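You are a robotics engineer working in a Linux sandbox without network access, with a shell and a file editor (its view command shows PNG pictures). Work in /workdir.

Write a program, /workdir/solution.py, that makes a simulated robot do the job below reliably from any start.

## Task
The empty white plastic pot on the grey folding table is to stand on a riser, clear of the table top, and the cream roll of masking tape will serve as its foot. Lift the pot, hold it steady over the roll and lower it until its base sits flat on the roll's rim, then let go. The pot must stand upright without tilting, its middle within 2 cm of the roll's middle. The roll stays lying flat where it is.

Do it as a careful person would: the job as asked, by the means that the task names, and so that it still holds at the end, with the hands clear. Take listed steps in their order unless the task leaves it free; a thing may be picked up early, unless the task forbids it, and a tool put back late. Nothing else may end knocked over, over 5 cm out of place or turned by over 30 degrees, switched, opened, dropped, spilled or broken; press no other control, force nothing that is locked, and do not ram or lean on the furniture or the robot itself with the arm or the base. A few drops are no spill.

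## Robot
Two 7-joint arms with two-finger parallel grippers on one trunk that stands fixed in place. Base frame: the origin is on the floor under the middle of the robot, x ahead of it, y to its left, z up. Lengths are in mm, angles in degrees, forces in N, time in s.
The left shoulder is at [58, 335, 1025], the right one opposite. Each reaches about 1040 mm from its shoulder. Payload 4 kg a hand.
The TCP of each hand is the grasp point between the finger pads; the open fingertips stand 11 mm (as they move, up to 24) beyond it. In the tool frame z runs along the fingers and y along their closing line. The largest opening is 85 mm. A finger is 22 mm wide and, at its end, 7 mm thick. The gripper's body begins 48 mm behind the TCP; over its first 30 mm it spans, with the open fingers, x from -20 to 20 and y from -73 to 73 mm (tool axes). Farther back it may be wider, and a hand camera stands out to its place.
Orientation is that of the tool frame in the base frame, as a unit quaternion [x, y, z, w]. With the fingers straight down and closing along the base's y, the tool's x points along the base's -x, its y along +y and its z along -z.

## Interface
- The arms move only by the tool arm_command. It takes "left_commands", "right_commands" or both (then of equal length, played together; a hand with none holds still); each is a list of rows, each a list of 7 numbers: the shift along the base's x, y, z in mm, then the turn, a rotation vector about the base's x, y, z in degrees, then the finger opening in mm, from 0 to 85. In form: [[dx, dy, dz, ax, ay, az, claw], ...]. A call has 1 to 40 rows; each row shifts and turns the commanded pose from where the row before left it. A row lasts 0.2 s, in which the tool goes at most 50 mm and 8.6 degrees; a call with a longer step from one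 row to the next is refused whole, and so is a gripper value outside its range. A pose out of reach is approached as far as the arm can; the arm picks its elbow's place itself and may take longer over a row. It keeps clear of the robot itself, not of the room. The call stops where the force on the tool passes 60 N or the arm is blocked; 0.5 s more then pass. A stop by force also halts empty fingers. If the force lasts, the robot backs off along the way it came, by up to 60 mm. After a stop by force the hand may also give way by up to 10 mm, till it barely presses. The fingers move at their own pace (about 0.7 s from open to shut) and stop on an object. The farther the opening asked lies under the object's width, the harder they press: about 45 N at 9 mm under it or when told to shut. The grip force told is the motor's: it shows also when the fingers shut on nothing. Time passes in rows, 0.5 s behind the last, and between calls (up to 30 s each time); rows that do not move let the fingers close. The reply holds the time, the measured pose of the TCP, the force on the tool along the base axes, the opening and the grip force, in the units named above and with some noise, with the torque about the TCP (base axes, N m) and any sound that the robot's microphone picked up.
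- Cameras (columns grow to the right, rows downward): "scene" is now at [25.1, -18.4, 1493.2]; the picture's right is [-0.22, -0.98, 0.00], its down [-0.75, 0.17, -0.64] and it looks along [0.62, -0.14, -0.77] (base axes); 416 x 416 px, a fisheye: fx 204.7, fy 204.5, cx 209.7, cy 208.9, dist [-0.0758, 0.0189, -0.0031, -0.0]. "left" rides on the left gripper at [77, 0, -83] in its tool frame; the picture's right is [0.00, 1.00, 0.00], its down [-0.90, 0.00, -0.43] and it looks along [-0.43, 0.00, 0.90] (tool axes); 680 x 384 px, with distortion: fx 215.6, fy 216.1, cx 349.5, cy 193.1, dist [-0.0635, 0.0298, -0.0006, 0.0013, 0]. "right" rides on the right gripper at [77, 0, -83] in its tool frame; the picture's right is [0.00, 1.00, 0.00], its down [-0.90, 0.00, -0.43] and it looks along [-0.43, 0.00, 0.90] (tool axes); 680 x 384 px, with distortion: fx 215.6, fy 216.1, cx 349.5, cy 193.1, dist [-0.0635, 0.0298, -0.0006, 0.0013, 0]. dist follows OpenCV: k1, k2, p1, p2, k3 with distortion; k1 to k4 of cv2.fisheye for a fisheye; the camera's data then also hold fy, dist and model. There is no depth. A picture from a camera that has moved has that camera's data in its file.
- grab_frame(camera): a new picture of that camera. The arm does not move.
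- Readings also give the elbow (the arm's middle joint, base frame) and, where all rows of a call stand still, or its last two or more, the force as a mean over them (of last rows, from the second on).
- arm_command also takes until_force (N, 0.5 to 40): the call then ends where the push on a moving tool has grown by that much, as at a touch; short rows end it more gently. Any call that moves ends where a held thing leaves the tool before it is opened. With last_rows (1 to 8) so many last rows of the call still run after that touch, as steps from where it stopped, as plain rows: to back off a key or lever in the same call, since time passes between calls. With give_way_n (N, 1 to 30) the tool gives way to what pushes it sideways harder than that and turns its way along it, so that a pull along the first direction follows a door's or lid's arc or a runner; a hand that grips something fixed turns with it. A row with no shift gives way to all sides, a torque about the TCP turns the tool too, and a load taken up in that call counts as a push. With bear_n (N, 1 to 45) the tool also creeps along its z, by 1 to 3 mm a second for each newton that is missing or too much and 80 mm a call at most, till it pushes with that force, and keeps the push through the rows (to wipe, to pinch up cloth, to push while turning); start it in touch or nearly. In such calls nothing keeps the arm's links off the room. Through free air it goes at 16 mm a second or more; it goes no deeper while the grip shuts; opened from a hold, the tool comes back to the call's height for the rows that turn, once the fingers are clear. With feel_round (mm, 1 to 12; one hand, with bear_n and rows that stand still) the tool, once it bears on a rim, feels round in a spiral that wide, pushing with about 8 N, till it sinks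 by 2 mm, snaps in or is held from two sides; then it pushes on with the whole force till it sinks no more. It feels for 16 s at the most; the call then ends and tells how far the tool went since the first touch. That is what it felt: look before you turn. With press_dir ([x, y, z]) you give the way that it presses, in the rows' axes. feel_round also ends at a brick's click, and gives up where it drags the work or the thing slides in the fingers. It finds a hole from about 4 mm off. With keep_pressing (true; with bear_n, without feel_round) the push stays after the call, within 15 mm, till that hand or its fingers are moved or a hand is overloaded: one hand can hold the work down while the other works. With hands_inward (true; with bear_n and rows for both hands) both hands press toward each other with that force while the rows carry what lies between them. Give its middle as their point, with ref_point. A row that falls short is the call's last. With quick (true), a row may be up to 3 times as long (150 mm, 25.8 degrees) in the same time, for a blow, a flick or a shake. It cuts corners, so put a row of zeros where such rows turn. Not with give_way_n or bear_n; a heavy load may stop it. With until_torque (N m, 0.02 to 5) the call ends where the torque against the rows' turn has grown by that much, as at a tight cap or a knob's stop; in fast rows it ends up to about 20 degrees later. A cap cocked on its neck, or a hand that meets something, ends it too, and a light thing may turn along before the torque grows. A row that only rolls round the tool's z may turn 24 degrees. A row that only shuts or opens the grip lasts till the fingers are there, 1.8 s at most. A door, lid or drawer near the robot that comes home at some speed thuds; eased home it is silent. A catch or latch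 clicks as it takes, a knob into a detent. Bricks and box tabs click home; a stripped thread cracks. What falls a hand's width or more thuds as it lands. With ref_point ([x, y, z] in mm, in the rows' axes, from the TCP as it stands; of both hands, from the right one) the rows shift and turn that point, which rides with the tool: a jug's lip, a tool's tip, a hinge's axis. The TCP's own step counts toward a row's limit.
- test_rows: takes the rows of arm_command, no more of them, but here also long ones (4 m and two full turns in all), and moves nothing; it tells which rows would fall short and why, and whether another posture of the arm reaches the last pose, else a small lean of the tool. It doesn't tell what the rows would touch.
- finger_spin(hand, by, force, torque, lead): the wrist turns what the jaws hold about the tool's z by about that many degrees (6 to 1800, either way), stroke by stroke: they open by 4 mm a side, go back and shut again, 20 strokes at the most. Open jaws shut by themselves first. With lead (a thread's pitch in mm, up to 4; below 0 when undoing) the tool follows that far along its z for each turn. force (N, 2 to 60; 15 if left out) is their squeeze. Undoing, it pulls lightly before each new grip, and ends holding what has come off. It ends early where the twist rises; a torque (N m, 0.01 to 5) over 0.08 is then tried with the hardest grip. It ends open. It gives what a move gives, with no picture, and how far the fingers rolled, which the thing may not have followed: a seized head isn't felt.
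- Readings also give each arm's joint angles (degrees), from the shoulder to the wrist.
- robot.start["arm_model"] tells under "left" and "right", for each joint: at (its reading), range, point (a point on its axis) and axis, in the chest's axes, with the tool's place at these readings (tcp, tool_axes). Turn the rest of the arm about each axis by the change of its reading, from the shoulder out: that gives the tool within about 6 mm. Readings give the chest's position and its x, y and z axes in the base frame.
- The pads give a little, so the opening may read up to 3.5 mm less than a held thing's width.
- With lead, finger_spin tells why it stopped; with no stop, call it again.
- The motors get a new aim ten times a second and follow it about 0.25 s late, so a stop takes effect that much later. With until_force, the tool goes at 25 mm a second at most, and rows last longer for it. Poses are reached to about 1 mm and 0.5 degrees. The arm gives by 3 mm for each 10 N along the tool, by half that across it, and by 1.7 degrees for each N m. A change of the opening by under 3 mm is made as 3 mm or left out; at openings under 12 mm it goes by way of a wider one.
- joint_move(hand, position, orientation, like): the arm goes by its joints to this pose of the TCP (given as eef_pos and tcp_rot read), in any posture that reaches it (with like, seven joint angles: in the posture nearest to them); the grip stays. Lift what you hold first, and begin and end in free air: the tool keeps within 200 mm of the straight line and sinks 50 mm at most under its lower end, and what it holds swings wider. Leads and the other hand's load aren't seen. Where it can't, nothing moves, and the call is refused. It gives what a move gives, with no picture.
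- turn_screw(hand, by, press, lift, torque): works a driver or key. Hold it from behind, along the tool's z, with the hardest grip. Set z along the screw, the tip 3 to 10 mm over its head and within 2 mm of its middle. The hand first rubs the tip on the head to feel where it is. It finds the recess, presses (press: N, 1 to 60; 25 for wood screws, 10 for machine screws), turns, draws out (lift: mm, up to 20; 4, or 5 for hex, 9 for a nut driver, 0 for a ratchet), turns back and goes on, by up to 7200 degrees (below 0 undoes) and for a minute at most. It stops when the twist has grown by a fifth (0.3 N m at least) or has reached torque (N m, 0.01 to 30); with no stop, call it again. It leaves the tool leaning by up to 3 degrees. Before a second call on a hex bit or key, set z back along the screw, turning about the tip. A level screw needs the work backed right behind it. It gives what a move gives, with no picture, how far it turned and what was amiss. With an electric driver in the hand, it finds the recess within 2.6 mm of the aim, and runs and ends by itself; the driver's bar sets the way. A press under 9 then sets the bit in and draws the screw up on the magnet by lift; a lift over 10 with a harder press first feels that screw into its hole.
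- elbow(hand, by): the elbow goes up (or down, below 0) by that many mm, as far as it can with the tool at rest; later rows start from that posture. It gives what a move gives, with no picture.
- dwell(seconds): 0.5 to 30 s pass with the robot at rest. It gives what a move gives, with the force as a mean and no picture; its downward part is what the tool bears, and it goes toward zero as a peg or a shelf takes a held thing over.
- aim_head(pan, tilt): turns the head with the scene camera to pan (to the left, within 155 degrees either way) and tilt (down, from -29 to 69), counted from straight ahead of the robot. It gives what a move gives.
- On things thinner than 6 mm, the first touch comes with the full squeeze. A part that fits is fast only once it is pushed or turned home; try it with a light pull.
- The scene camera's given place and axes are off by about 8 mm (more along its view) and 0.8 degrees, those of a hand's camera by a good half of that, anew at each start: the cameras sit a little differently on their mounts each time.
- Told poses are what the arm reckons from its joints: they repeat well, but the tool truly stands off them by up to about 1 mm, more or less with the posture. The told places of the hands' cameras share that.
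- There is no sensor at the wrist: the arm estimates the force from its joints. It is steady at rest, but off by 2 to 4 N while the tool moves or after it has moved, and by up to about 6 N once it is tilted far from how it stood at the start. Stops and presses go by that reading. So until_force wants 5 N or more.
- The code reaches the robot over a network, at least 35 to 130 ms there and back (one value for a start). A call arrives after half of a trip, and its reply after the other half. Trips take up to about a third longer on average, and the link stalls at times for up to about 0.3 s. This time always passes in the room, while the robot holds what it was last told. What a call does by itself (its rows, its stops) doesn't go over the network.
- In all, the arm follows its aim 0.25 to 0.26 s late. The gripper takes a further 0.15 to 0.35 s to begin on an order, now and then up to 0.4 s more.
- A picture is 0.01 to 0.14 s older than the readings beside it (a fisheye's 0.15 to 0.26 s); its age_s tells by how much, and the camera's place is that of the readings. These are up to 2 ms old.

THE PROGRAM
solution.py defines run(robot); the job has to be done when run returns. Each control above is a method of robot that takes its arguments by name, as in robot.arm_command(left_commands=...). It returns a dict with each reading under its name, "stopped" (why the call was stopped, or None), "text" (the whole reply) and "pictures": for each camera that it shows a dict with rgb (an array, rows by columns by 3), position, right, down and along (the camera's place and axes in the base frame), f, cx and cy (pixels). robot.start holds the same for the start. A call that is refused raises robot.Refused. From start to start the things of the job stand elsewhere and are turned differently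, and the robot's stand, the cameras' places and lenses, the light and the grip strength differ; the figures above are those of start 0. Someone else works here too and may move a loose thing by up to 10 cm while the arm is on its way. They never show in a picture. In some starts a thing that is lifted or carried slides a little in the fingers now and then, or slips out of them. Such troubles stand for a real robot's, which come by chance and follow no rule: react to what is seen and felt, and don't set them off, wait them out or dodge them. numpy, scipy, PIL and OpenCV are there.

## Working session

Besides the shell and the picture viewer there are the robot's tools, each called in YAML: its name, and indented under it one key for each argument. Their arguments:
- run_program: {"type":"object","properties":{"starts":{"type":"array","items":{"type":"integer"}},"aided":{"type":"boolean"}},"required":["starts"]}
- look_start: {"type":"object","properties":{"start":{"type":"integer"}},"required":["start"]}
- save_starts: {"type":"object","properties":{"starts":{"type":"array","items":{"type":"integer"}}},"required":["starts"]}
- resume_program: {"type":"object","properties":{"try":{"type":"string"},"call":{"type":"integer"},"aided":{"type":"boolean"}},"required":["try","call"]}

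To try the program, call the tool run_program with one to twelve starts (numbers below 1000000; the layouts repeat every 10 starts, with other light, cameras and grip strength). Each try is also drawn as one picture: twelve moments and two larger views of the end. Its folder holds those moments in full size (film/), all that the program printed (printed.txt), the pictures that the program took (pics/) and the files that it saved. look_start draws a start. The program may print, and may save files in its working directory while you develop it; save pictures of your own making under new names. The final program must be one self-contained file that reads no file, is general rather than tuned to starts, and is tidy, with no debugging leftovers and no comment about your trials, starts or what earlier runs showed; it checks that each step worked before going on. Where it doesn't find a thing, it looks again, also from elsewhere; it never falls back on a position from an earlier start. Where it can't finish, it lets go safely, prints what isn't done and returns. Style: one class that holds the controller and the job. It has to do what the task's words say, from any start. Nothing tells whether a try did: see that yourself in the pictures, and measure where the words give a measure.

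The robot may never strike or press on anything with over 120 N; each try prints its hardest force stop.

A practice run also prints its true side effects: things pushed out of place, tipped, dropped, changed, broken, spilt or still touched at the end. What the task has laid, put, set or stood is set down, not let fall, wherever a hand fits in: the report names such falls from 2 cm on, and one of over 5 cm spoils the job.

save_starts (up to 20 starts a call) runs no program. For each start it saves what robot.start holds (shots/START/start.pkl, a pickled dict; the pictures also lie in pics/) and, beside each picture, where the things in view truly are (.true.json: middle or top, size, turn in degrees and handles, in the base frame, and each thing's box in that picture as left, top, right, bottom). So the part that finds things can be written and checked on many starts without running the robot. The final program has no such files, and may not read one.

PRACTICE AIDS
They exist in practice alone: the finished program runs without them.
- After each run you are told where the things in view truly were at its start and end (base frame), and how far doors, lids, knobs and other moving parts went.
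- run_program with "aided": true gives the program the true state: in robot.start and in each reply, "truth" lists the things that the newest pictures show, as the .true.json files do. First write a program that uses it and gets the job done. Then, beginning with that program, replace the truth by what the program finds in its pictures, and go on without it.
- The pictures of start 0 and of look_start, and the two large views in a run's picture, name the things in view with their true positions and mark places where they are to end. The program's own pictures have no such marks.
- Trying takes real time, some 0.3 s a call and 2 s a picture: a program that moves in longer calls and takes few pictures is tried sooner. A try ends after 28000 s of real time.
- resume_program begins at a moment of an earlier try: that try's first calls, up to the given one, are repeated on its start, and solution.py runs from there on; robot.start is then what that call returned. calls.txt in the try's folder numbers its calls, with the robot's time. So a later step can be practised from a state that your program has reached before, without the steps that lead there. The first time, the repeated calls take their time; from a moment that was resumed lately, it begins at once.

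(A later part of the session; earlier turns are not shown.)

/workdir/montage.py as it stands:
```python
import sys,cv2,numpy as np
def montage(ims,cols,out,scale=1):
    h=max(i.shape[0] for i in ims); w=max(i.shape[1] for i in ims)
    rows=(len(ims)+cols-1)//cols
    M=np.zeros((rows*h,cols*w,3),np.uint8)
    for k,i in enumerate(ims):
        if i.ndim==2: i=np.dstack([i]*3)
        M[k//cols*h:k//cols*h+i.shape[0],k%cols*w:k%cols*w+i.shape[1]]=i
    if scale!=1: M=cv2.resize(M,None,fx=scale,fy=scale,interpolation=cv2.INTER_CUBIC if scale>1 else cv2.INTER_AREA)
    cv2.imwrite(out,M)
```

View /workdir/view/scenes.png

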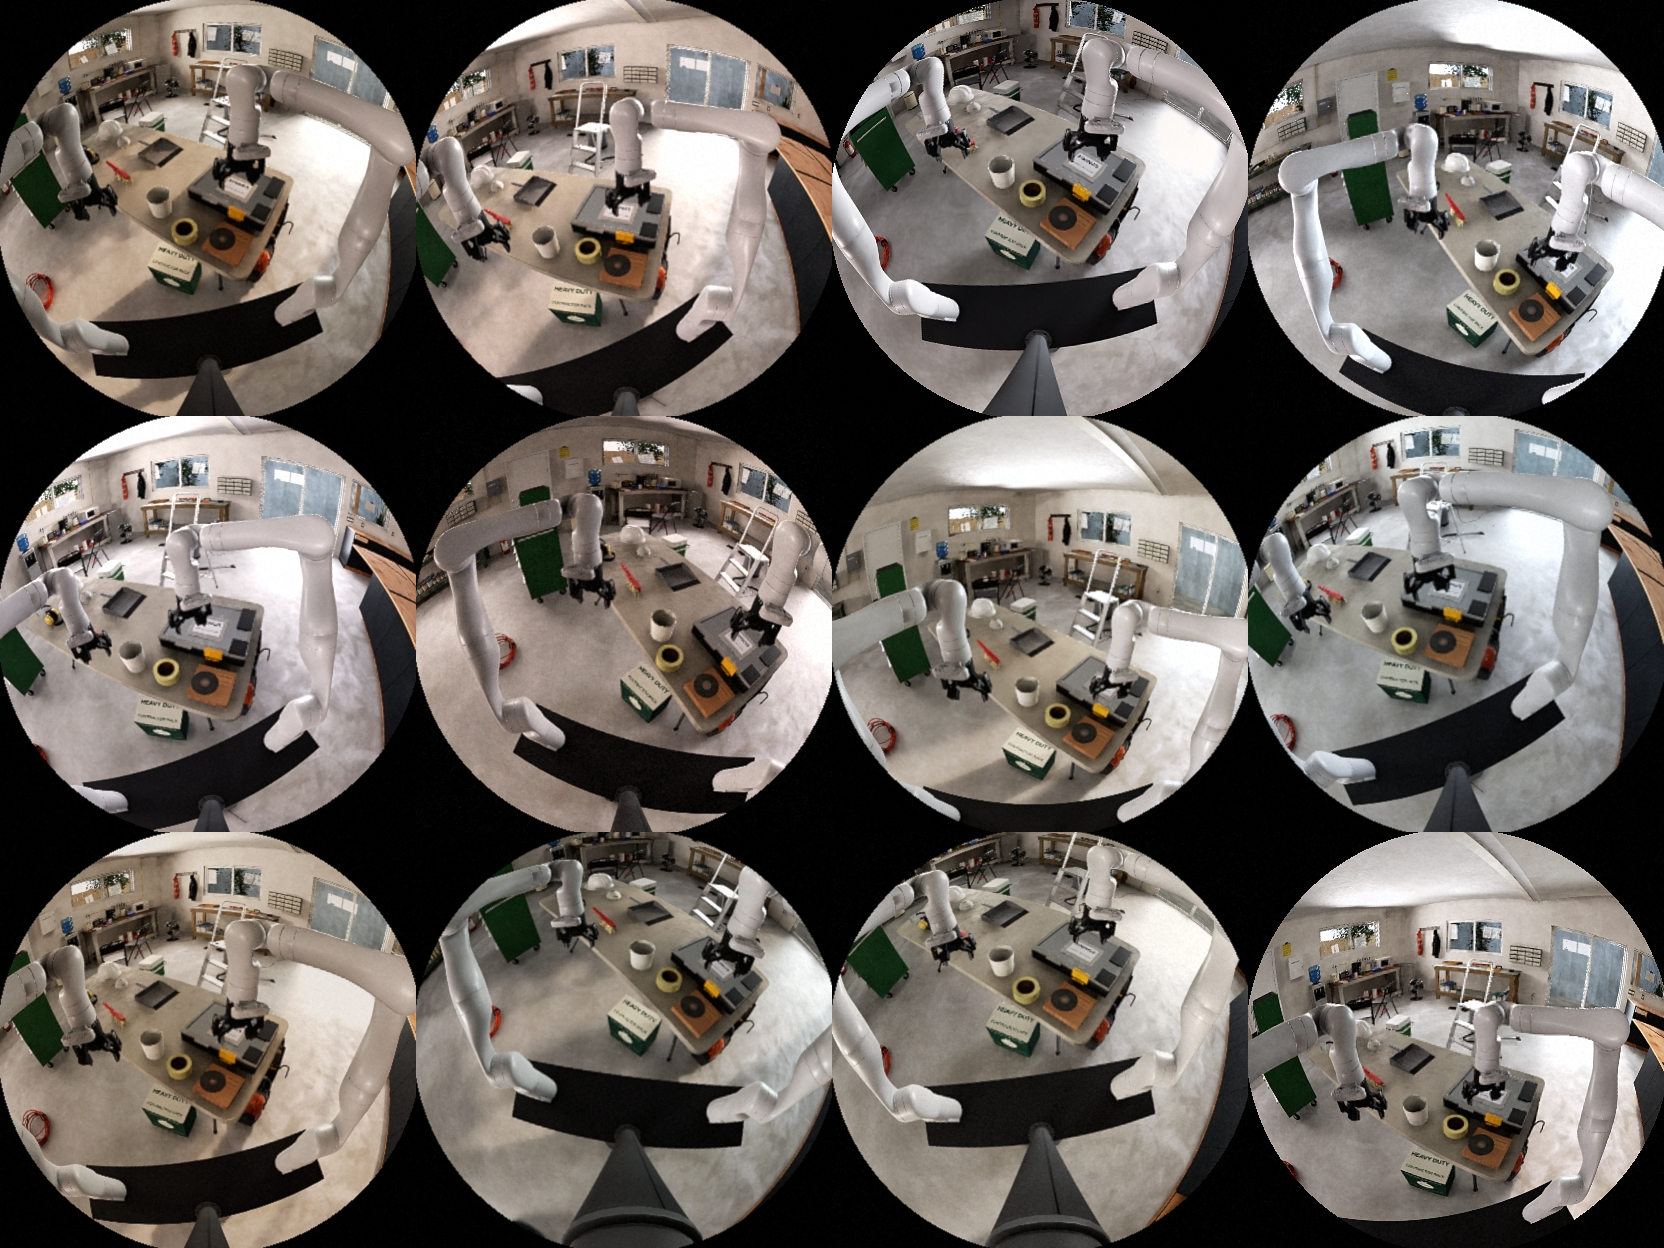

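View /workdir/view/lefts.png

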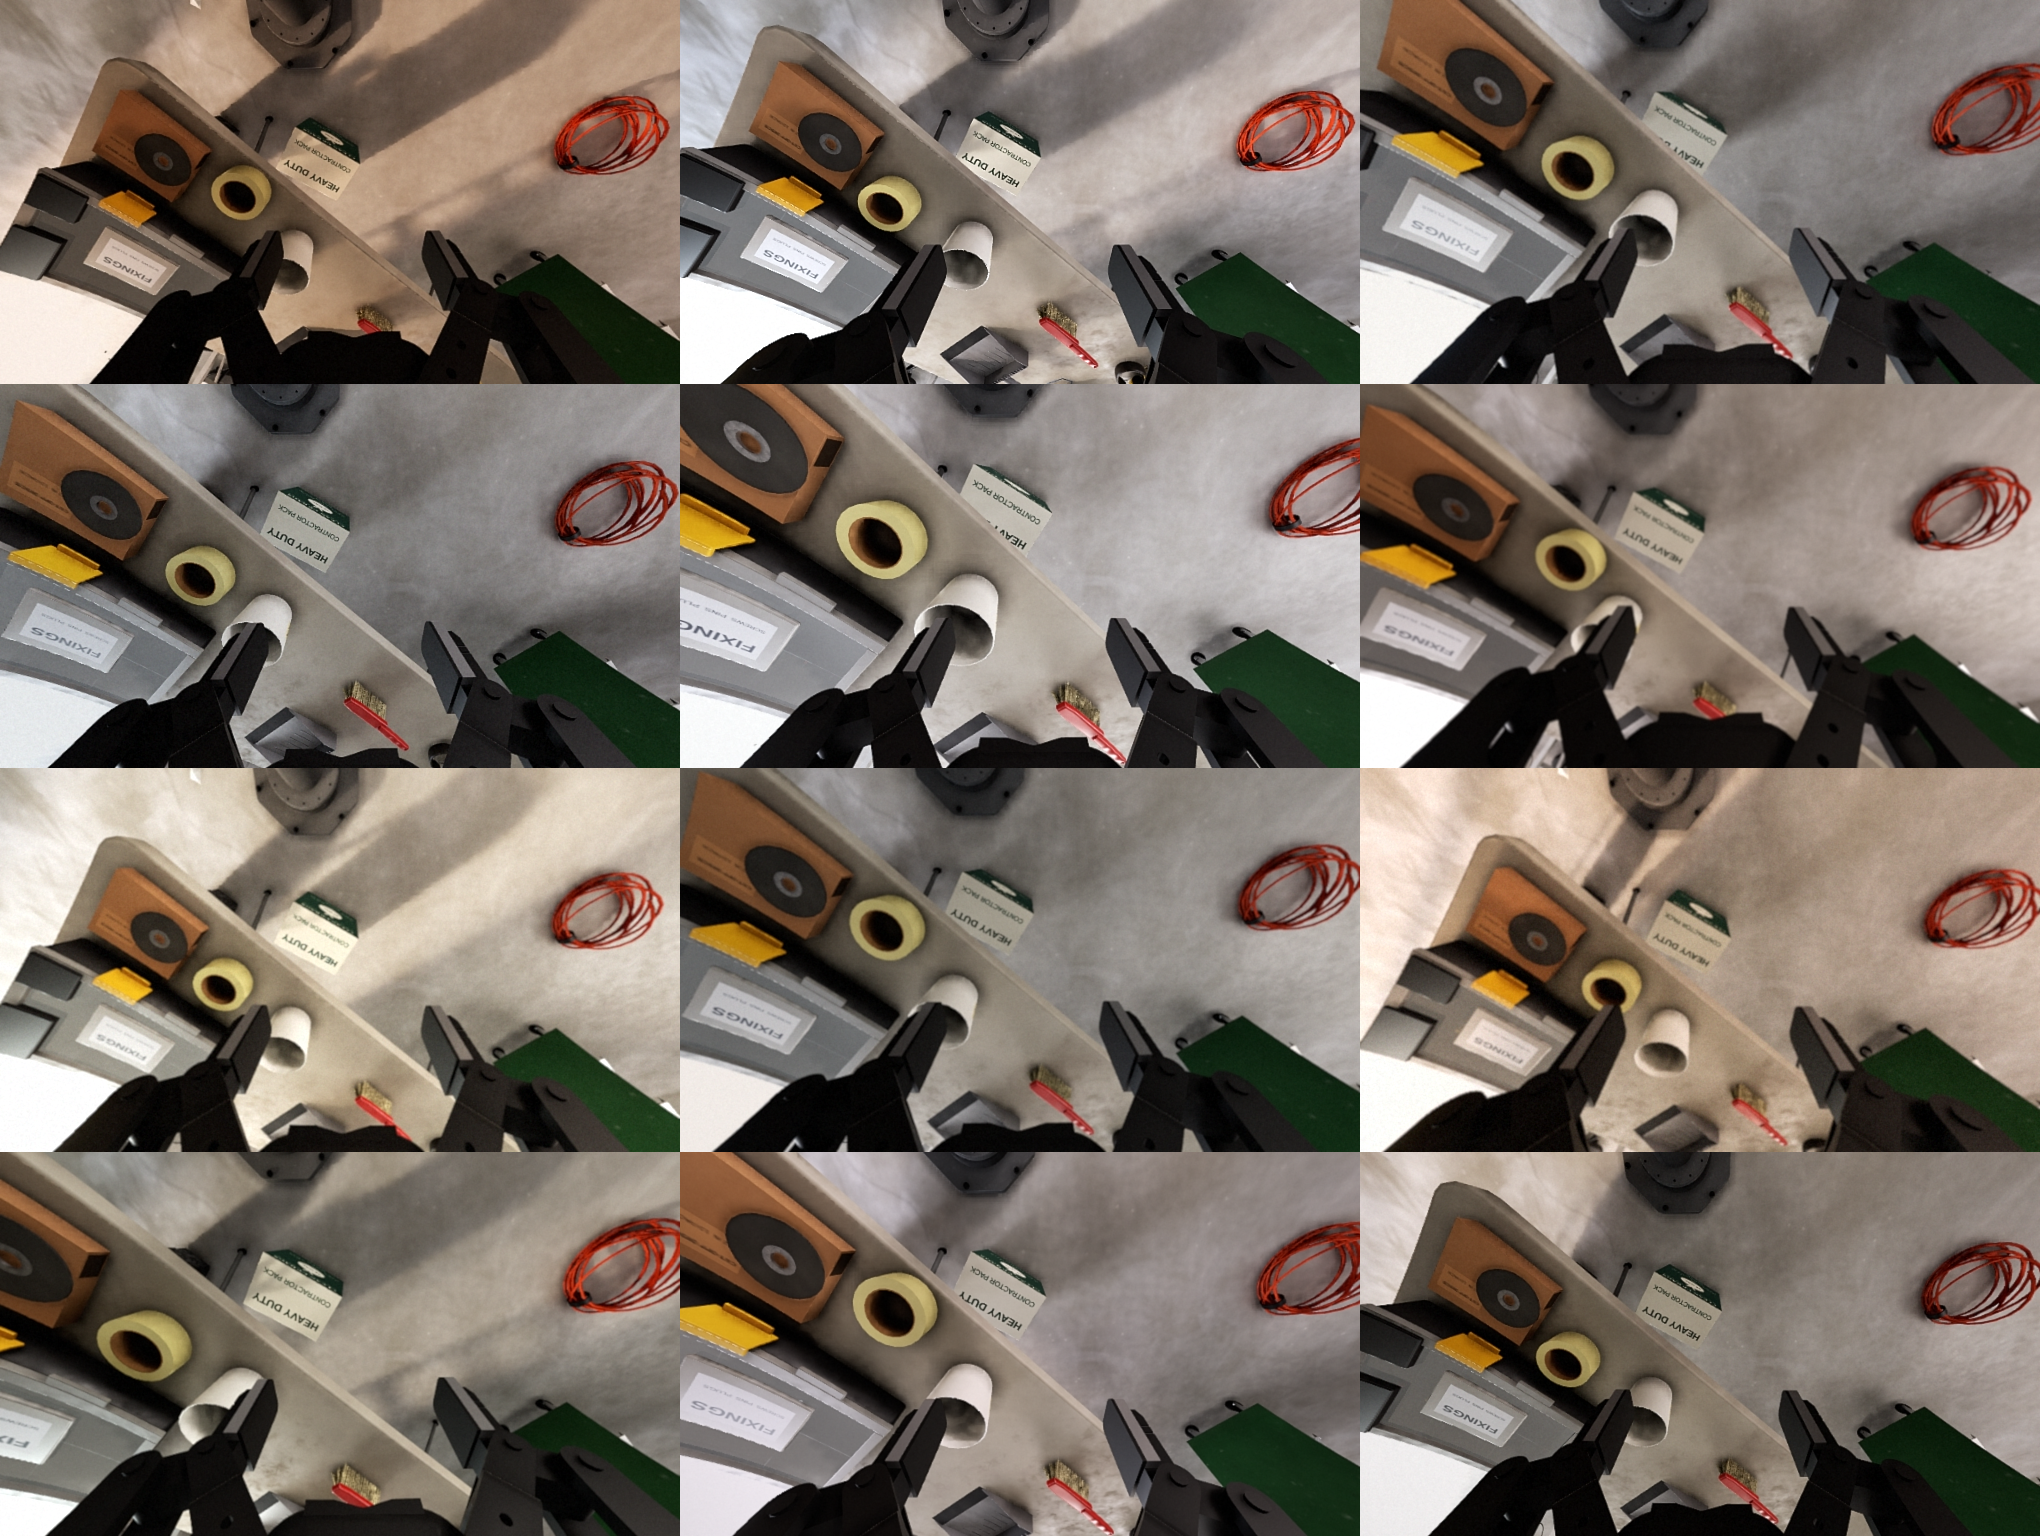

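```bash
cd /workdir; cat > solution.py <<'E'
import numpy as np, pickle
from scipy.spatial.transform import Rotation as Rot

class Job:
    def __init__(s, robot):
        s.robot=robot; s.state=dict(robot.start); s.width={'left':85,'right':85}; s.truth={}
        s.note(robot.start)
    def note(s,r):
        s.state.update(r)
        t=r.get('truth')
        if t:
            if isinstance(t,dict): t=t.get('things',t)
            for o in t: s.truth[o['name']]=o
        return r
    def pose(s,h):
        return np.array(s.state[h+'_eef_pos']),Rot.from_quat(s.state[h+'_tcp_rot'])
    def rows(s,h,p,R,w,step=40,turn=8):
        p0,R0=s.pose(h); d=np.array(p)-p0; rv=np.degrees((R*R0.inv()).as_rotvec())
        n=int(max(1,np.ceil(np.linalg.norm(d)/step),np.ceil(np.linalg.norm(rv)/turn)))
        return [[*map(float,d/n),*map(float,rv/n),float(w)]]*n
    def move(s,h,p,R,w=None,step=40,**k):
        if w is not None: s.width[h]=w
        r=s.note(s.robot.arm_command(**{h+'_commands':s.rows(h,p,R,s.width[h],step)},**k))
        print('MOVE',h,np.round(p,1),'->',r[h+'_eef_pos'],'rot err',np.degrees((R*s.pose(h)[1].inv()).magnitude()).round(2),r['stopped'],r[h+'_ft_force'],r[h+'_width'],r[h+'_grip_force'],list(r.get('pictures',{})))
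        return r
    def look(s,c):
        r=s.note(s.robot.grab_frame(camera=c)); print('LOOK',c,[s.truth[n] for n in ('mixing pot','masking tape roll')]); return r

def down(yaw): return Rot.from_euler('z',yaw,degrees=True)*Rot.from_quat([0,1,0,0])

def run(robot):
    j=Job(robot)
    print(robot.start.keys()); print(robot.start['truth'])
    pot=np.array(j.truth['mixing pot']['centre']); roll=np.array(j.truth['masking tape roll']['centre'])
    h='left'
    mid=(pot+roll)/2
    r=j.move(h,[mid[0]+40,mid[1]+40,1000],down(0)); print(r['text'])
    r=j.look(h); print(r['text'], r.keys())
    u=np.array([58,335])-mid[:2]; u/=np.linalg.norm(u); u=np.r_[u,0]
    yaw=np.degrees(np.arctan2(u[1],u[0]))-90
    print('yaw',yaw)
    R=down(yaw); 
    tilt=4.5
    ax=np.cross([0,0,1],u)
    R=Rot.from_rotvec(ax*np.radians(tilt))*R
    z=R.apply([0,0,1]); print(z,u)
    rim=pot+[0,0,55]+u*57
    j.move(h,rim-z*100,R); j.look(h)
    j.move(h,rim-z*35,R,40); j.look(h)
    j.move(h,rim+z*18,R,40,step=10,until_force=8); j.look(h)
    r=j.move(h,rim+z*18,R,0); print(r['text']); j.look(h)
    p,_=j.pose(h)
    r=j.move(h,p+[0,0,70],R,0,step=15); print(r['text']); j.look(h); j.look('right'); j.look('scene')
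    print(robot.dwell(seconds=1)['text'])
    d=roll-pot; d[2]=0
    j.move(h,p+[0,0,70]+d,R,0,step=20); j.look(h); j.look('right')
    r=j.move(h,p+[0,0,40]+d,R,0,step=2,until_force=5); print(r['text']); j.look(h); j.look('right')
    p,_=j.pose(h)
    r=j.move(h,p,R,30); j.look(h)
    j.move(h,p-z*60,R,30,step=15); j.look(h)
    j.move(h,p-z*130,R,85); j.look(h); j.look('scene'); j.look('right')
E
```

```text
(no output)
```

run_program:
  starts: [0]
  aided: true

```text
start 0: the program ran to its end; ended at 26 s after 29 calls; force stops 0; side effects: none; picture: runs/002_start0/film.png
truly, at the start (base frame, mm): mixing pot middle [693.0, 71.0, 790.0], turned 135.0 degrees; masking tape roll middle [526.0, -23.0, 759.0], turned 83.0 degrees; abrasive disc middle [449.0, -173.0, 766.0], turned 135.0 degrees; organizer latch middle [545.0, -262.0, 794.0], turned to -0.0 degrees (shut 0.0, open 70.0); abrasive disc carton middle [431.0, -198.0, 750.0], turned -135.0 degrees; wire nut middle [583.0, -357.0, 751.0], turned -177.0 degrees; corner bracket middle [640.0, -301.0, 759.0], turned 149.0 degrees
truly, at the end (base frame, mm): mixing pot middle [520.0, -26.0, 838.0], turned 128.0 degrees; masking tape roll middle [526.0, -23.0, 759.0], turned 83.0 degrees; abrasive disc middle [449.0, -173.0, 766.0], turned 135.0 degrees; abrasive disc carton middle [431.0, -198.0, 750.0], turned -135.0 degrees; organizer latch middle [545.0, -262.0, 794.0], turned to -0.0 degrees (shut 0.0, open 70.0); wire nut middle [583.0, -357.0, 751.0], turned -177.0 degrees; driver bit middle [739.0, -201.0, 742.0], turned 135.0 degrees; corner bracket middle [682.0, -258.0, 759.0], turned 164.0 degrees; corner bracket middle [640.0, -301.0, 759.0], turned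 149.0 degrees; driver bit middle [781.0, -159.0, 742.0], turned 135.0 degrees
truly, parts that move: organizer latch turns from 0 (shut) to 70 (open) degrees: -0 at the start, -0 to -0 on the way, -0 at the end; organizer lid turns from 0 (shut) to 110 (open) degrees: -0 at the start, -0 to -0 on the way, -0 at the end
d; the commanded pose now lies on the row's line, as far along as the tool got
LOOK left [{'name': 'mixing pot', 'centre': [520.0, -26.0, 838.0], 'size': [116.0, 116.0, 110.0], 'yaw': 128.0, 'tilt': 1, 'foot_top_z': [782.0, 894.0]}, {'name': 'masking tape roll', 'centre': [526.0, -23.0, 759.0], 'size': [114.0, 114.0, 48.0], 'yaw': 83.0, 'tilt': 0, 'foot_top_z': [735.0, 783.0]}]
LOOK right [{'name': 'mixing pot', 'centre': [520.0, -26.0, 838.0], 'size': [116.0, 116.0, 110.0], 'yaw': 128.0, 'tilt': 1, 'foot_top_z': [782.0, 894.0]}, {'name': 'masking tape roll', 'centre': [526.0, -23.0, 759.0], 'size': [114.0, 114.0, 48.0], 'yaw': 83.0, 'tilt': 0, 'foot_top_z': [735.0, 783.0]}]
MOVE left [478.    4.4 874.8] -> [478.0, 4.4, 874.7] rot err 0.03 None [-0.8, 1.3, 0.4] 29.9 0.1 []
LOOK left [{'name': 'mixing pot', 'centre': [520.0, -26.0, 838.0], 'size': [116.0, 116.0, 110.0], 'yaw': 128.0, 'tilt': 0, 'foot_top_z': [783.0, 893.0]}, {'name': 'masking tape roll', 'centre': [526.0, -23.0, 759.0], 'size': [114.0, 114.0, 48.0], 'yaw': 83.0, 'tilt': 0, 'foot_top_z': [735.0, 783.0]}]
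MOVE left [473.9   6.7 934.6] -> [474.5, 6.6, 935.4] rot err 0.03 None [-0.1, 0.3, 0.9] 29.9 0.0 []
LOOK left [{'name': 'mixing pot', 'centre': [520.0, -26.0, 838.0], 'size': [116.0, 116.0, 110.0], 'yaw': 128.0, 'tilt': 0, 'foot_top_z': [783.0, 893.0]}, {'name': 'masking tape roll', 'centre': [526.0, -23.0, 759.0], 'size': [114.0, 114.0, 48.0], 'yaw': 83.0, 'tilt': 0, 'foot_top_z': [735.0, 783.0]}]
MOVE left [ 469.1    9.4 1004.4] -> [469.0, 9.6, 1003.5] rot err 0.3 None [-0.7, -0.6, 0.6] 85.2 0.0 []
LOOK left [{'name': 'mixing pot', 'centre': [520.0, -26.0, 838.0], 'size': [116.0, 116.0, 110.0], 'yaw': 128.0, 'tilt': 0, 'foot_top_z': [783.0, 893.0]}, {'name': 'masking tape roll', 'centre': [526.0, -23.0, 759.0], 'size': [114.0, 114.0, 48.0], 'yaw': 83.0, 'tilt': 0, 'foot_top_z': [735.0, 783.0]}]
LOOK scene [{'name': 'mixing pot', 'centre': [520.0, -26.0, 838.0], 'size': [116.0, 116.0, 110.0], 'yaw': 128.0, 'tilt': 0, 'foot_top_z': [783.0, 893.0]}, {'name': 'masking tape roll', 'centre': [526.0, -23.0, 759.0], 'size': [114.0, 114.0, 48.0], 'yaw': 83.0, 'tilt': 0, 'foot_top_z': [735.0, 783.0]}]
LOOK right [{'name': 'mixing pot', 'centre': [520.0, -26.0, 838.0], 'size': [116.0, 116.0, 110.0], 'yaw': 128.0, 'tilt': 0, 'foot_top_z': [783.0, 893.0]}, {'name': 'masking tape roll', 'centre': [526.0, -23.0, 759.0], 'size': [114.0, 114.0, 48.0], 'yaw': 83.0, 'tilt': 0, 'foot_top_z': [735.0, 783.0]}]
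```

```bash
cd /workdir; ls runs/002_start0 runs/002_start0/*/; grep -v '^LOOK' runs/002_start0/printed.txt | cut -c1-400; grep '^LOOK' runs/002_start0/printed.txt | cut -c1-160; cat runs/002_start0/calls.txt | cut -c1-200
```

```text
runs/002_start0:
calls.txt
film
film.png
pics
printed.txt
solution.py

runs/002_start0/film/:
00_0s.png
01_6s.png
02_6s.png
03_12s.png
04_12s.png
05_14s.png
06_14s.png
07_21s.png
08_21s.png
09_26s.png
10_26s.png
11_26s.png

runs/002_start0/pics/:
000_left.json
000_left.png
000_right.json
000_right.png
000_scene.json
000_scene.png
002_left.json
002_left.png
005_left.json
005_left.png
007_left.json
007_left.png
009_left.json
009_left.png
012_left.json
012_left.png
014_left.json
014_left.png
015_right.json
015_right.png
016_scene.json
016_scene.png
019_left.json
019_left.png
020_right.json
020_right.png
023_left.json
023_left.png
024_right.json
024_right.png
026_left.json
026_left.png
028_left.json
028_left.png
030_left.json
030_left.png
031_scene.json
031_scene.png
032_right.json
032_right.png
dict_keys(['stopped', 'text', 't', 'left_eef_pos', 'left_tcp_rot', 'left_ft_force', 'left_ft_torque', 'left_width', 'left_grip_force', 'left_joint angles', 'left_elbow', 'right_eef_pos', 'right_tcp_rot', 'right_ft_force', 'right_ft_torque', 'right_width', 'right_grip_force', 'right_joint angles', 'right_elbow', 'chest position', 'chest axes', 'head pan, tilt', 'truth', 'pictures', 'arm_model'])
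[{'name': 'mixing pot', 'centre': [693.0, 71.0, 790.0], 'size': [116.0, 116.0, 110.0], 'yaw': 135.0, 'tilt': 0, 'foot_top_z': [735.0, 845.0]}, {'name': 'masking tape roll', 'centre': [526.0, -23.0, 759.0], 'size': [114.0, 114.0, 48.0], 'yaw': 83.0, 'tilt': 0, 'foot_top_z': [735.0, 783.0]}, {'name': 'abrasive disc', 'centre': [449.0, -173.0, 766.0], 'size': [114.0, 114.0, 3.0], 'yaw': 135.0, 'tilt'
MOVE left [ 649.5   64.  1000. ] -> [649.7, 63.8, 1000.7] rot err 0.11 None [-0.2, 0.1, 1.1] 85.2 0.2 []
t: 3.0
left_eef_pos: [649.7, 63.8, 1000.7]
left_tcp_rot: [0.0, 1.0, 0.0, 0.001]
left_ft_force: [-0.2, 0.1, 1.1]
left_ft_torque: [0.1, 0.05, -0.06]
left_width: 85.2
left_grip_force: 0.2
left_joint angles: [16.0, 55.5, -35.1, 31.5, 28.5, 97.4, 146.4]
left_elbow: [393.1, 240.9, 1266.2]
right_eef_pos: [417.5, -192.7, 1108.7]
right_tcp_rot: [0.0, 1.0, 0.001, 0.002]
right_ft_force: [0.7, 0.1, 0.2]
right_ft_torque: [0.17, 0.14, 0.13]
right_width: 85.2
right_grip_force: 0.1
right_joint angles: [-21.5, 16.6, -57.4, 83.2, 14.0, 87.5, 144.7]
right_elbow: [164.0, -379.8, 1430.0]
left joints allow a turn about the tool's z of: [30.0, -340.0]
chest position: [0.0, -0.0, 1024.7]
chest axes: [[1.0, 0.0, 0.0], [0.0, 1.0, 0.0], [0.0, 0.0, 1.0]]
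head pan, tilt: [-12.8, 50.5]
taken dict_keys(['stopped', 'text', 'taken', 'truth', 'pictures'])
yaw 60.580627514784624
[ 0.06834162 -0.03853897 -0.99691733] [-0.87104778  0.49119829  0.        ]
MOVE left [636.5 102.9 944.7] -> [636.8, 102.4, 944.0] rot err 0.14 None [1.0, 0.0, 0.6] 85.2 0.0 []
MOVE left [641.  100.3 879.9] -> [641.1, 99.9, 879.6] rot err 0.13 None [-0.1, 0.1, 0.3] 40.0 0.1 []
MOVE left [644.6  98.3 827.1] -> [644.1, 98.2, 826.6] rot err 0.13 None [0.0, 0.7, 0.4] 40.0 0.0 []
MOVE left [644.6  98.3 827.1] -> [645.2, 98.1, 827.3] rot err 0.03 None [-1.2, 1.5, 0.2] 2.7 39.0 []
t: 11.7
left_eef_pos: [645.2, 98.1, 827.3]
left_tcp_rot: [-0.504, 0.863, -0.034, 0.02]
left_ft_force: [-1.2, 1.5, 0.2]
left_ft_torque: [-0.18, -0.17, -0.08]
left_width: 2.7
left_grip_force: 39.0
left_joint angles: [10.4, 54.0, -23.3, 66.5, 21.5, 59.0, 84.8]
left_elbow: [394.0, 275.1, 1273.9]
right_eef_pos: [417.5, -192.7, 1108.7]
right_tcp_rot: [0.0, 1.0, 0.001, 0.002]
right_ft_force: [0.8, -0.3, -0.2]
right_ft_torque: [0.04, 0.23, 0.2]
right_width: 85.2
right_grip_force: 0.0
right_joint angles: [-21.5, 16.6, -57.4, 83.2, 13.9, 87.5, 144.7]
right_elbow: [164.0, -379.8, 1430.0]
left joints allow a turn about the tool's z of: [110.0, -300.0]
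chest position: [0.0, -0.0, 1024.7]
chest axes: [[1.0, 0.0, 0.0], [0.0, 1.0, 0.0], [0.0, 0.0, 1.0]]
head pan, tilt: [-12.8, 50.5]
MOVE left [645.2  98.1 897.3] -> [645.4, 98.0, 897.6] rot err 0.03 None [0.6, -0.4, -0.3] 2.7 39.2 []
t: 13.5
left_eef_pos: [645.4, 98.0, 897.6]
left_tcp_rot: [-0.504, 0.863, -0.034, 0.02]
left_ft_force: [0.6, -0.4, -0.3]
left_ft_torque: [0.1, 0.15, -0.14]
left_width: 2.7
left_grip_force: 39.2
left_joint angles: [10.3, 49.7, -24.7, 61.5, 19.9, 67.9, 86.3]
left_elbow: [375.1, 278.9, 1298.7]
right_eef_pos: [417.5, -192.8, 1108.7]
right_tcp_rot: [0.0, 1.0, 0.001, 0.002]
right_ft_force: [0.7, -0.4, -0.1]
right_ft_torque: [0.06, 0.22, 0.21]
right_width: 85.2
right_grip_force: 0.1
right_joint angles: [-21.5, 16.6, -57.4, 83.2, 13.9, 87.5, 144.7]
right_elbow: [164.0, -379.8, 1430.0]
left joints allow a turn about the tool's z of: [100.0, -300.0]
chest position: [0.0, -0.0, 1024.7]
chest axes: [[1.0, 0.0, 0.0], [0.0, 1.0, 0.0], [0.0, 0.0, 1.0]]
head pan, tilt: [-12.8, 50.5]
t: 15.3
left_eef_pos: [645.3, 98.2, 897.4]
left_tcp_rot: [-0.504, 0.863, -0.034, 0.02]
left_ft_force: [0.7, -0.3, -0.4]
left_mean force: [0.62, -0.42, -0.27]
left_ft_torque: [0.09, 0.17, -0.14]
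left_width: 2.7
left_grip_force: 39.6
left_joint angles: [10.3, 49.7, -24.7, 61.6, 19.9, 67.9, 86.3]
left_elbow: [375.1, 278.9, 1298.7]
right_eef_pos: [417.5, -192.8, 1108.7]
right_tcp_rot: [0.0, 1.0, 0.001, 0.002]
right_ft_force: [0.7, -0.2, -0.2]
right_mean force: [0.75, -0.3, -0.16]
right_ft_torque: [0.04, 0.23, 0.19]
right_width: 85.2
right_grip_force: 0.1
right_joint angles: [-21.5, 16.6, -57.4, 83.2, 13.9, 87.5, 144.7]
right_elbow: [164.0, -379.8, 1430.0]
chest position: [0.0, -0.0, 1024.7]
chest axes: [[1.0, 0.0, 0.0], [0.0, 1.0, 0.0], [0.0, 0.0, 1.0]]
head pan, tilt: [-12.8, 50.5]
MOVE left [478.2   4.1 897.3] -> [478.4, 4.4, 898.1] rot err 0.14 None [0.9, -0.3, 1.6] 2.7 39.6 []
MOVE left [478.2   4.1 867.3] -> [478.0, 4.4, 874.8] rot err 0.03 stopped in row 15 (left hand): the force on the tool changed by as much as was asked; the commanded pose now lies on the row's line, as far along as the tool got [-1.0, 1.7, 1.6] 2.7 39.5 []
t: 21.5
left_eef_pos: [478.0, 4.4, 874.8]
left_tcp_rot: [-0.504, 0.863, -0.034, 0.02]
left_ft_force: [-1.0, 1.7, 1.6]
left_ft_torque: [-0.06, 0.04, -0.02]
left_width: 2.7
left_grip_force: 39.5
left_joint angles: [23.4, 39.0, -24.6, 88.2, 20.5, 52.8, 65.0]
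left_elbow: [303.0, 230.9, 1354.2]
right_eef_pos: [417.5, -192.7, 1108.7]
right_tcp_rot: [0.0, 1.0, 0.001, 0.002]
right_ft_force: [0.7, -0.3, -0.2]
right_ft_torque: [0.04, 0.22, 0.2]
right_width: 85.2
right_grip_force: 0.0
right_joint angles: [-21.5, 16.6, -57.4, 83.2, 13.9, 87.5, 144.7]
right_elbow: [164.1, -380.1, 1430.0]
left joints allow a turn about the tool's z of: [140.0, -300.0]
chest position: [0.0, -0.0, 1024.7]
chest axes: [[1.0, 0.0, 0.0], [0.0, 1.0, 0.0], [0.0, 0.0, 1.0]]
head pan, tilt: [-12.8, 50.5]
stopped in row 15 (left hand): the force on the tool changed by as much as was asked; the commanded pose now lies on the row's line, as far along as the tool got
MOVE left [478.    4.4 874.8] -> [478.0, 4.4, 874.7] rot err 0.03 None [-0.8, 1.3, 0.4] 29.9 0.1 []
MOVE left [473.9   6.7 934.6] -> [474.5, 6.6, 935.4] rot err 0.03 None [-0.1, 0.3, 0.9] 29.9 0.0 []
MOVE left [ 469.1    9.4 1004.4] -> [469.0, 9.6, 1003.5] rot err 0.3 None [-0.7, -0.6, 0.6] 85.2 0.0 []
LOOK left [{'name': 'mixing pot', 'centre': [693.0, 71.0, 790.0], 'size': [116.0, 116.0, 110.0], 'yaw': 135.0, 'tilt': 0, 'foot_top_z': [735.0, 845.0]}, {'name'
LOOK left [{'name': 'mixing pot', 'centre': [693.0, 71.0, 790.0], 'size': [116.0, 116.0, 110.0], 'yaw': 135.0, 'tilt': 0, 'foot_top_z': [735.0, 845.0]}, {'name'
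LOOK left [{'name': 'mixing pot', 'centre': [693.0, 71.0, 790.0], 'size': [116.0, 116.0, 110.0], 'yaw': 135.0, 'tilt': 0, 'foot_top_z': [735.0, 845.0]}, {'name'
LOOK left [{'name': 'mixing pot', 'centre': [693.0, 71.0, 790.0], 'size': [116.0, 116.0, 110.0], 'yaw': 135.0, 'tilt': 0, 'foot_top_z': [735.0, 845.0]}, {'name'
LOOK left [{'name': 'mixing pot', 'centre': [687.0, 67.0, 791.0], 'size': [116.0, 116.0, 110.0], 'yaw': 128.0, 'tilt': 1, 'foot_top_z': [735.0, 847.0]}, {'name'
LOOK left [{'name': 'mixing pot', 'centre': [687.0, 67.0, 861.0], 'size': [116.0, 116.0, 110.0], 'yaw': 128.0, 'tilt': 1, 'foot_top_z': [805.0, 917.0]}, {'name'
LOOK right [{'name': 'mixing pot', 'centre': [687.0, 67.0, 861.0], 'size': [116.0, 116.0, 110.0], 'yaw': 128.0, 'tilt': 1, 'foot_top_z': [805.0, 917.0]}, {'name
LOOK scene [{'name': 'mixing pot', 'centre': [687.0, 67.0, 861.0], 'size': [116.0, 116.0, 110.0], 'yaw': 128.0, 'tilt': 1, 'foot_top_z': [805.0, 917.0]}, {'name
LOOK left [{'name': 'mixing pot', 'centre': [520.0, -26.0, 861.0], 'size': [116.0, 116.0, 110.0], 'yaw': 128.0, 'tilt': 1, 'foot_top_z': [805.0, 917.0]}, {'name
LOOK right [{'name': 'mixing pot', 'centre': [520.0, -26.0, 861.0], 'size': [116.0, 116.0, 110.0], 'yaw': 128.0, 'tilt': 1, 'foot_top_z': [805.0, 917.0]}, {'nam
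LOOK left [{'name': 'mixing pot', 'centre': [520.0, -26.0, 838.0], 'size': [116.0, 116.0, 110.0], 'yaw': 128.0, 'tilt': 1, 'foot_top_z': [782.0, 894.0]}, {'name
LOOK right [{'name': 'mixing pot', 'centre': [520.0, -26.0, 838.0], 'size': [116.0, 116.0, 110.0], 'yaw': 128.0, 'tilt': 1, 'foot_top_z': [782.0, 894.0]}, {'nam
LOOK left [{'name': 'mixing pot', 'centre': [520.0, -26.0, 838.0], 'size': [116.0, 116.0, 110.0], 'yaw': 128.0, 'tilt': 0, 'foot_top_z': [783.0, 893.0]}, {'name
LOOK left [{'name': 'mixing pot', 'centre': [520.0, -26.0, 838.0], 'size': [116.0, 116.0, 110.0], 'yaw': 128.0, 'tilt': 0, 'foot_top_z': [783.0, 893.0]}, {'name
LOOK left [{'name': 'mixing pot', 'centre': [520.0, -26.0, 838.0], 'size': [116.0, 116.0, 110.0], 'yaw': 128.0, 'tilt': 0, 'foot_top_z': [783.0, 893.0]}, {'name
LOOK scene [{'name': 'mixing pot', 'centre': [520.0, -26.0, 838.0], 'size': [116.0, 116.0, 110.0], 'yaw': 128.0, 'tilt': 0, 'foot_top_z': [783.0, 893.0]}, {'nam
LOOK right [{'name': 'mixing pot', 'centre': [520.0, -26.0, 838.0], 'size': [116.0, 116.0, 110.0], 'yaw': 128.0, 'tilt': 0, 'foot_top_z': [783.0, 893.0]}, {'nam
1 3.0 s arm_command
2 3.0 s grab_frame
3 6.0 s arm_command
4 6.0 s grab_frame
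5 7.5 s arm_command
6 7.6 s grab_frame
7 10.3 s arm_command
8 10.4 s grab_frame
9 11.7 s arm_command
10 11.7 s grab_frame
11 13.5 s arm_command
12 13.5 s grab_frame
13 13.6 s grab_frame
14 13.7 s grab_frame
15 15.3 s dwell
16 17.9 s arm_command
17 17.9 s grab_frame
18 18.0 s grab_frame
19 21.5 s arm_command
20 21.5 s grab_frame
21 21.6 s grab_frame
22 22.8 s arm_command
23 22.9 s grab_frame
24 24.5 s arm_command
25 24.5 s grab_frame
26 26.0 s arm_command
27 26.1 s grab_frame
28 26.2 s grab_frame
29 26.2 s grab_frame
```

View /workdir/runs/002_start0/film.png

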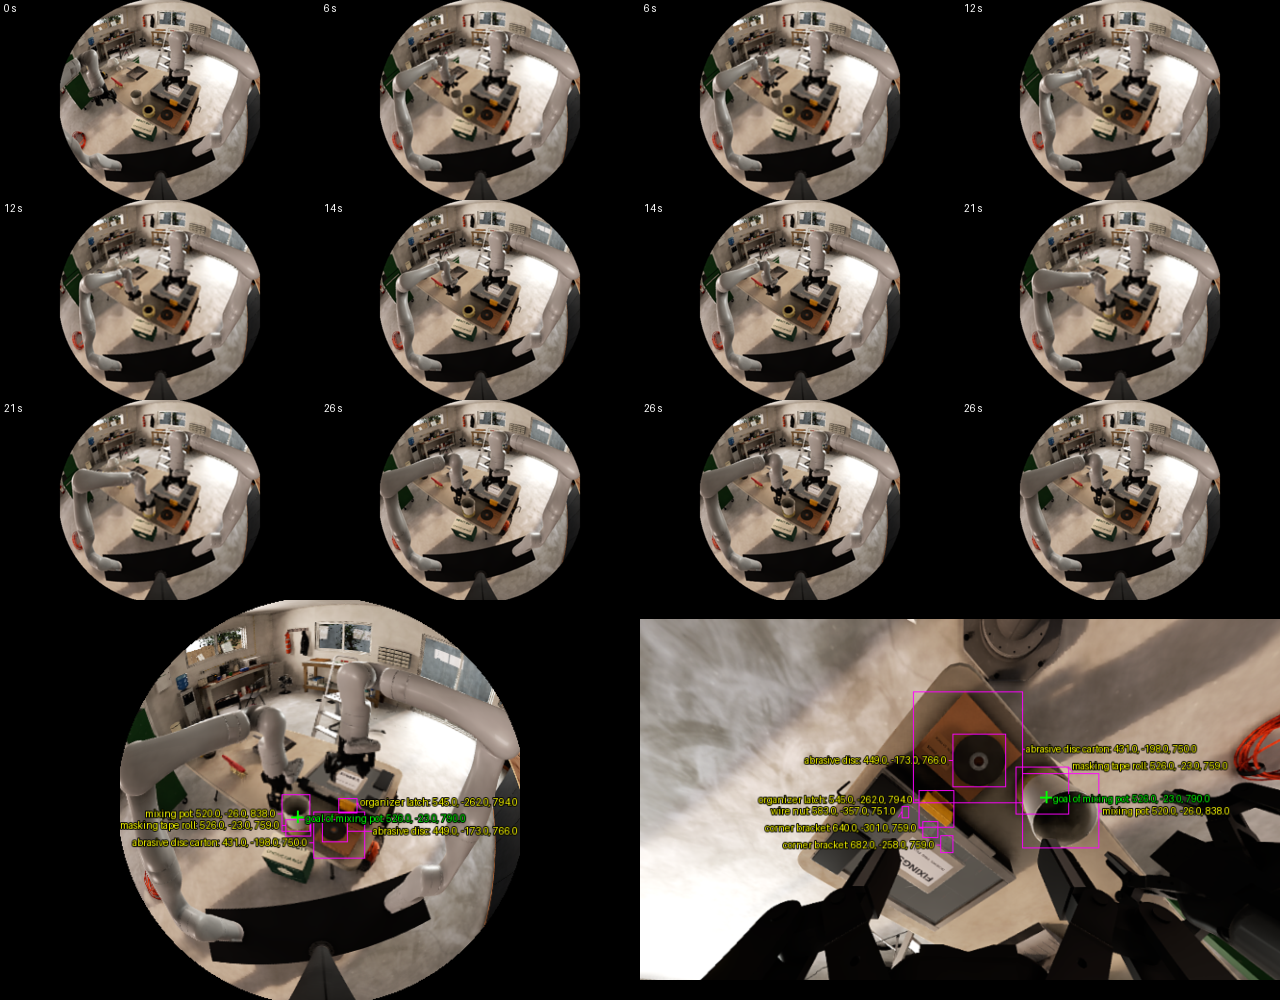

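```bash
cd /workdir; python3 -c "
from montage import *
d='runs/002_start0/pics/'
montage([cv2.imread(d+f+'.png') for f in ['002_left','005_left','007_left','009_left','012_left','014_left','019_left','023_left','026_left','028_left','030_left','020_right']],3,'view/a.png')
"
```

```text
(no output)
```

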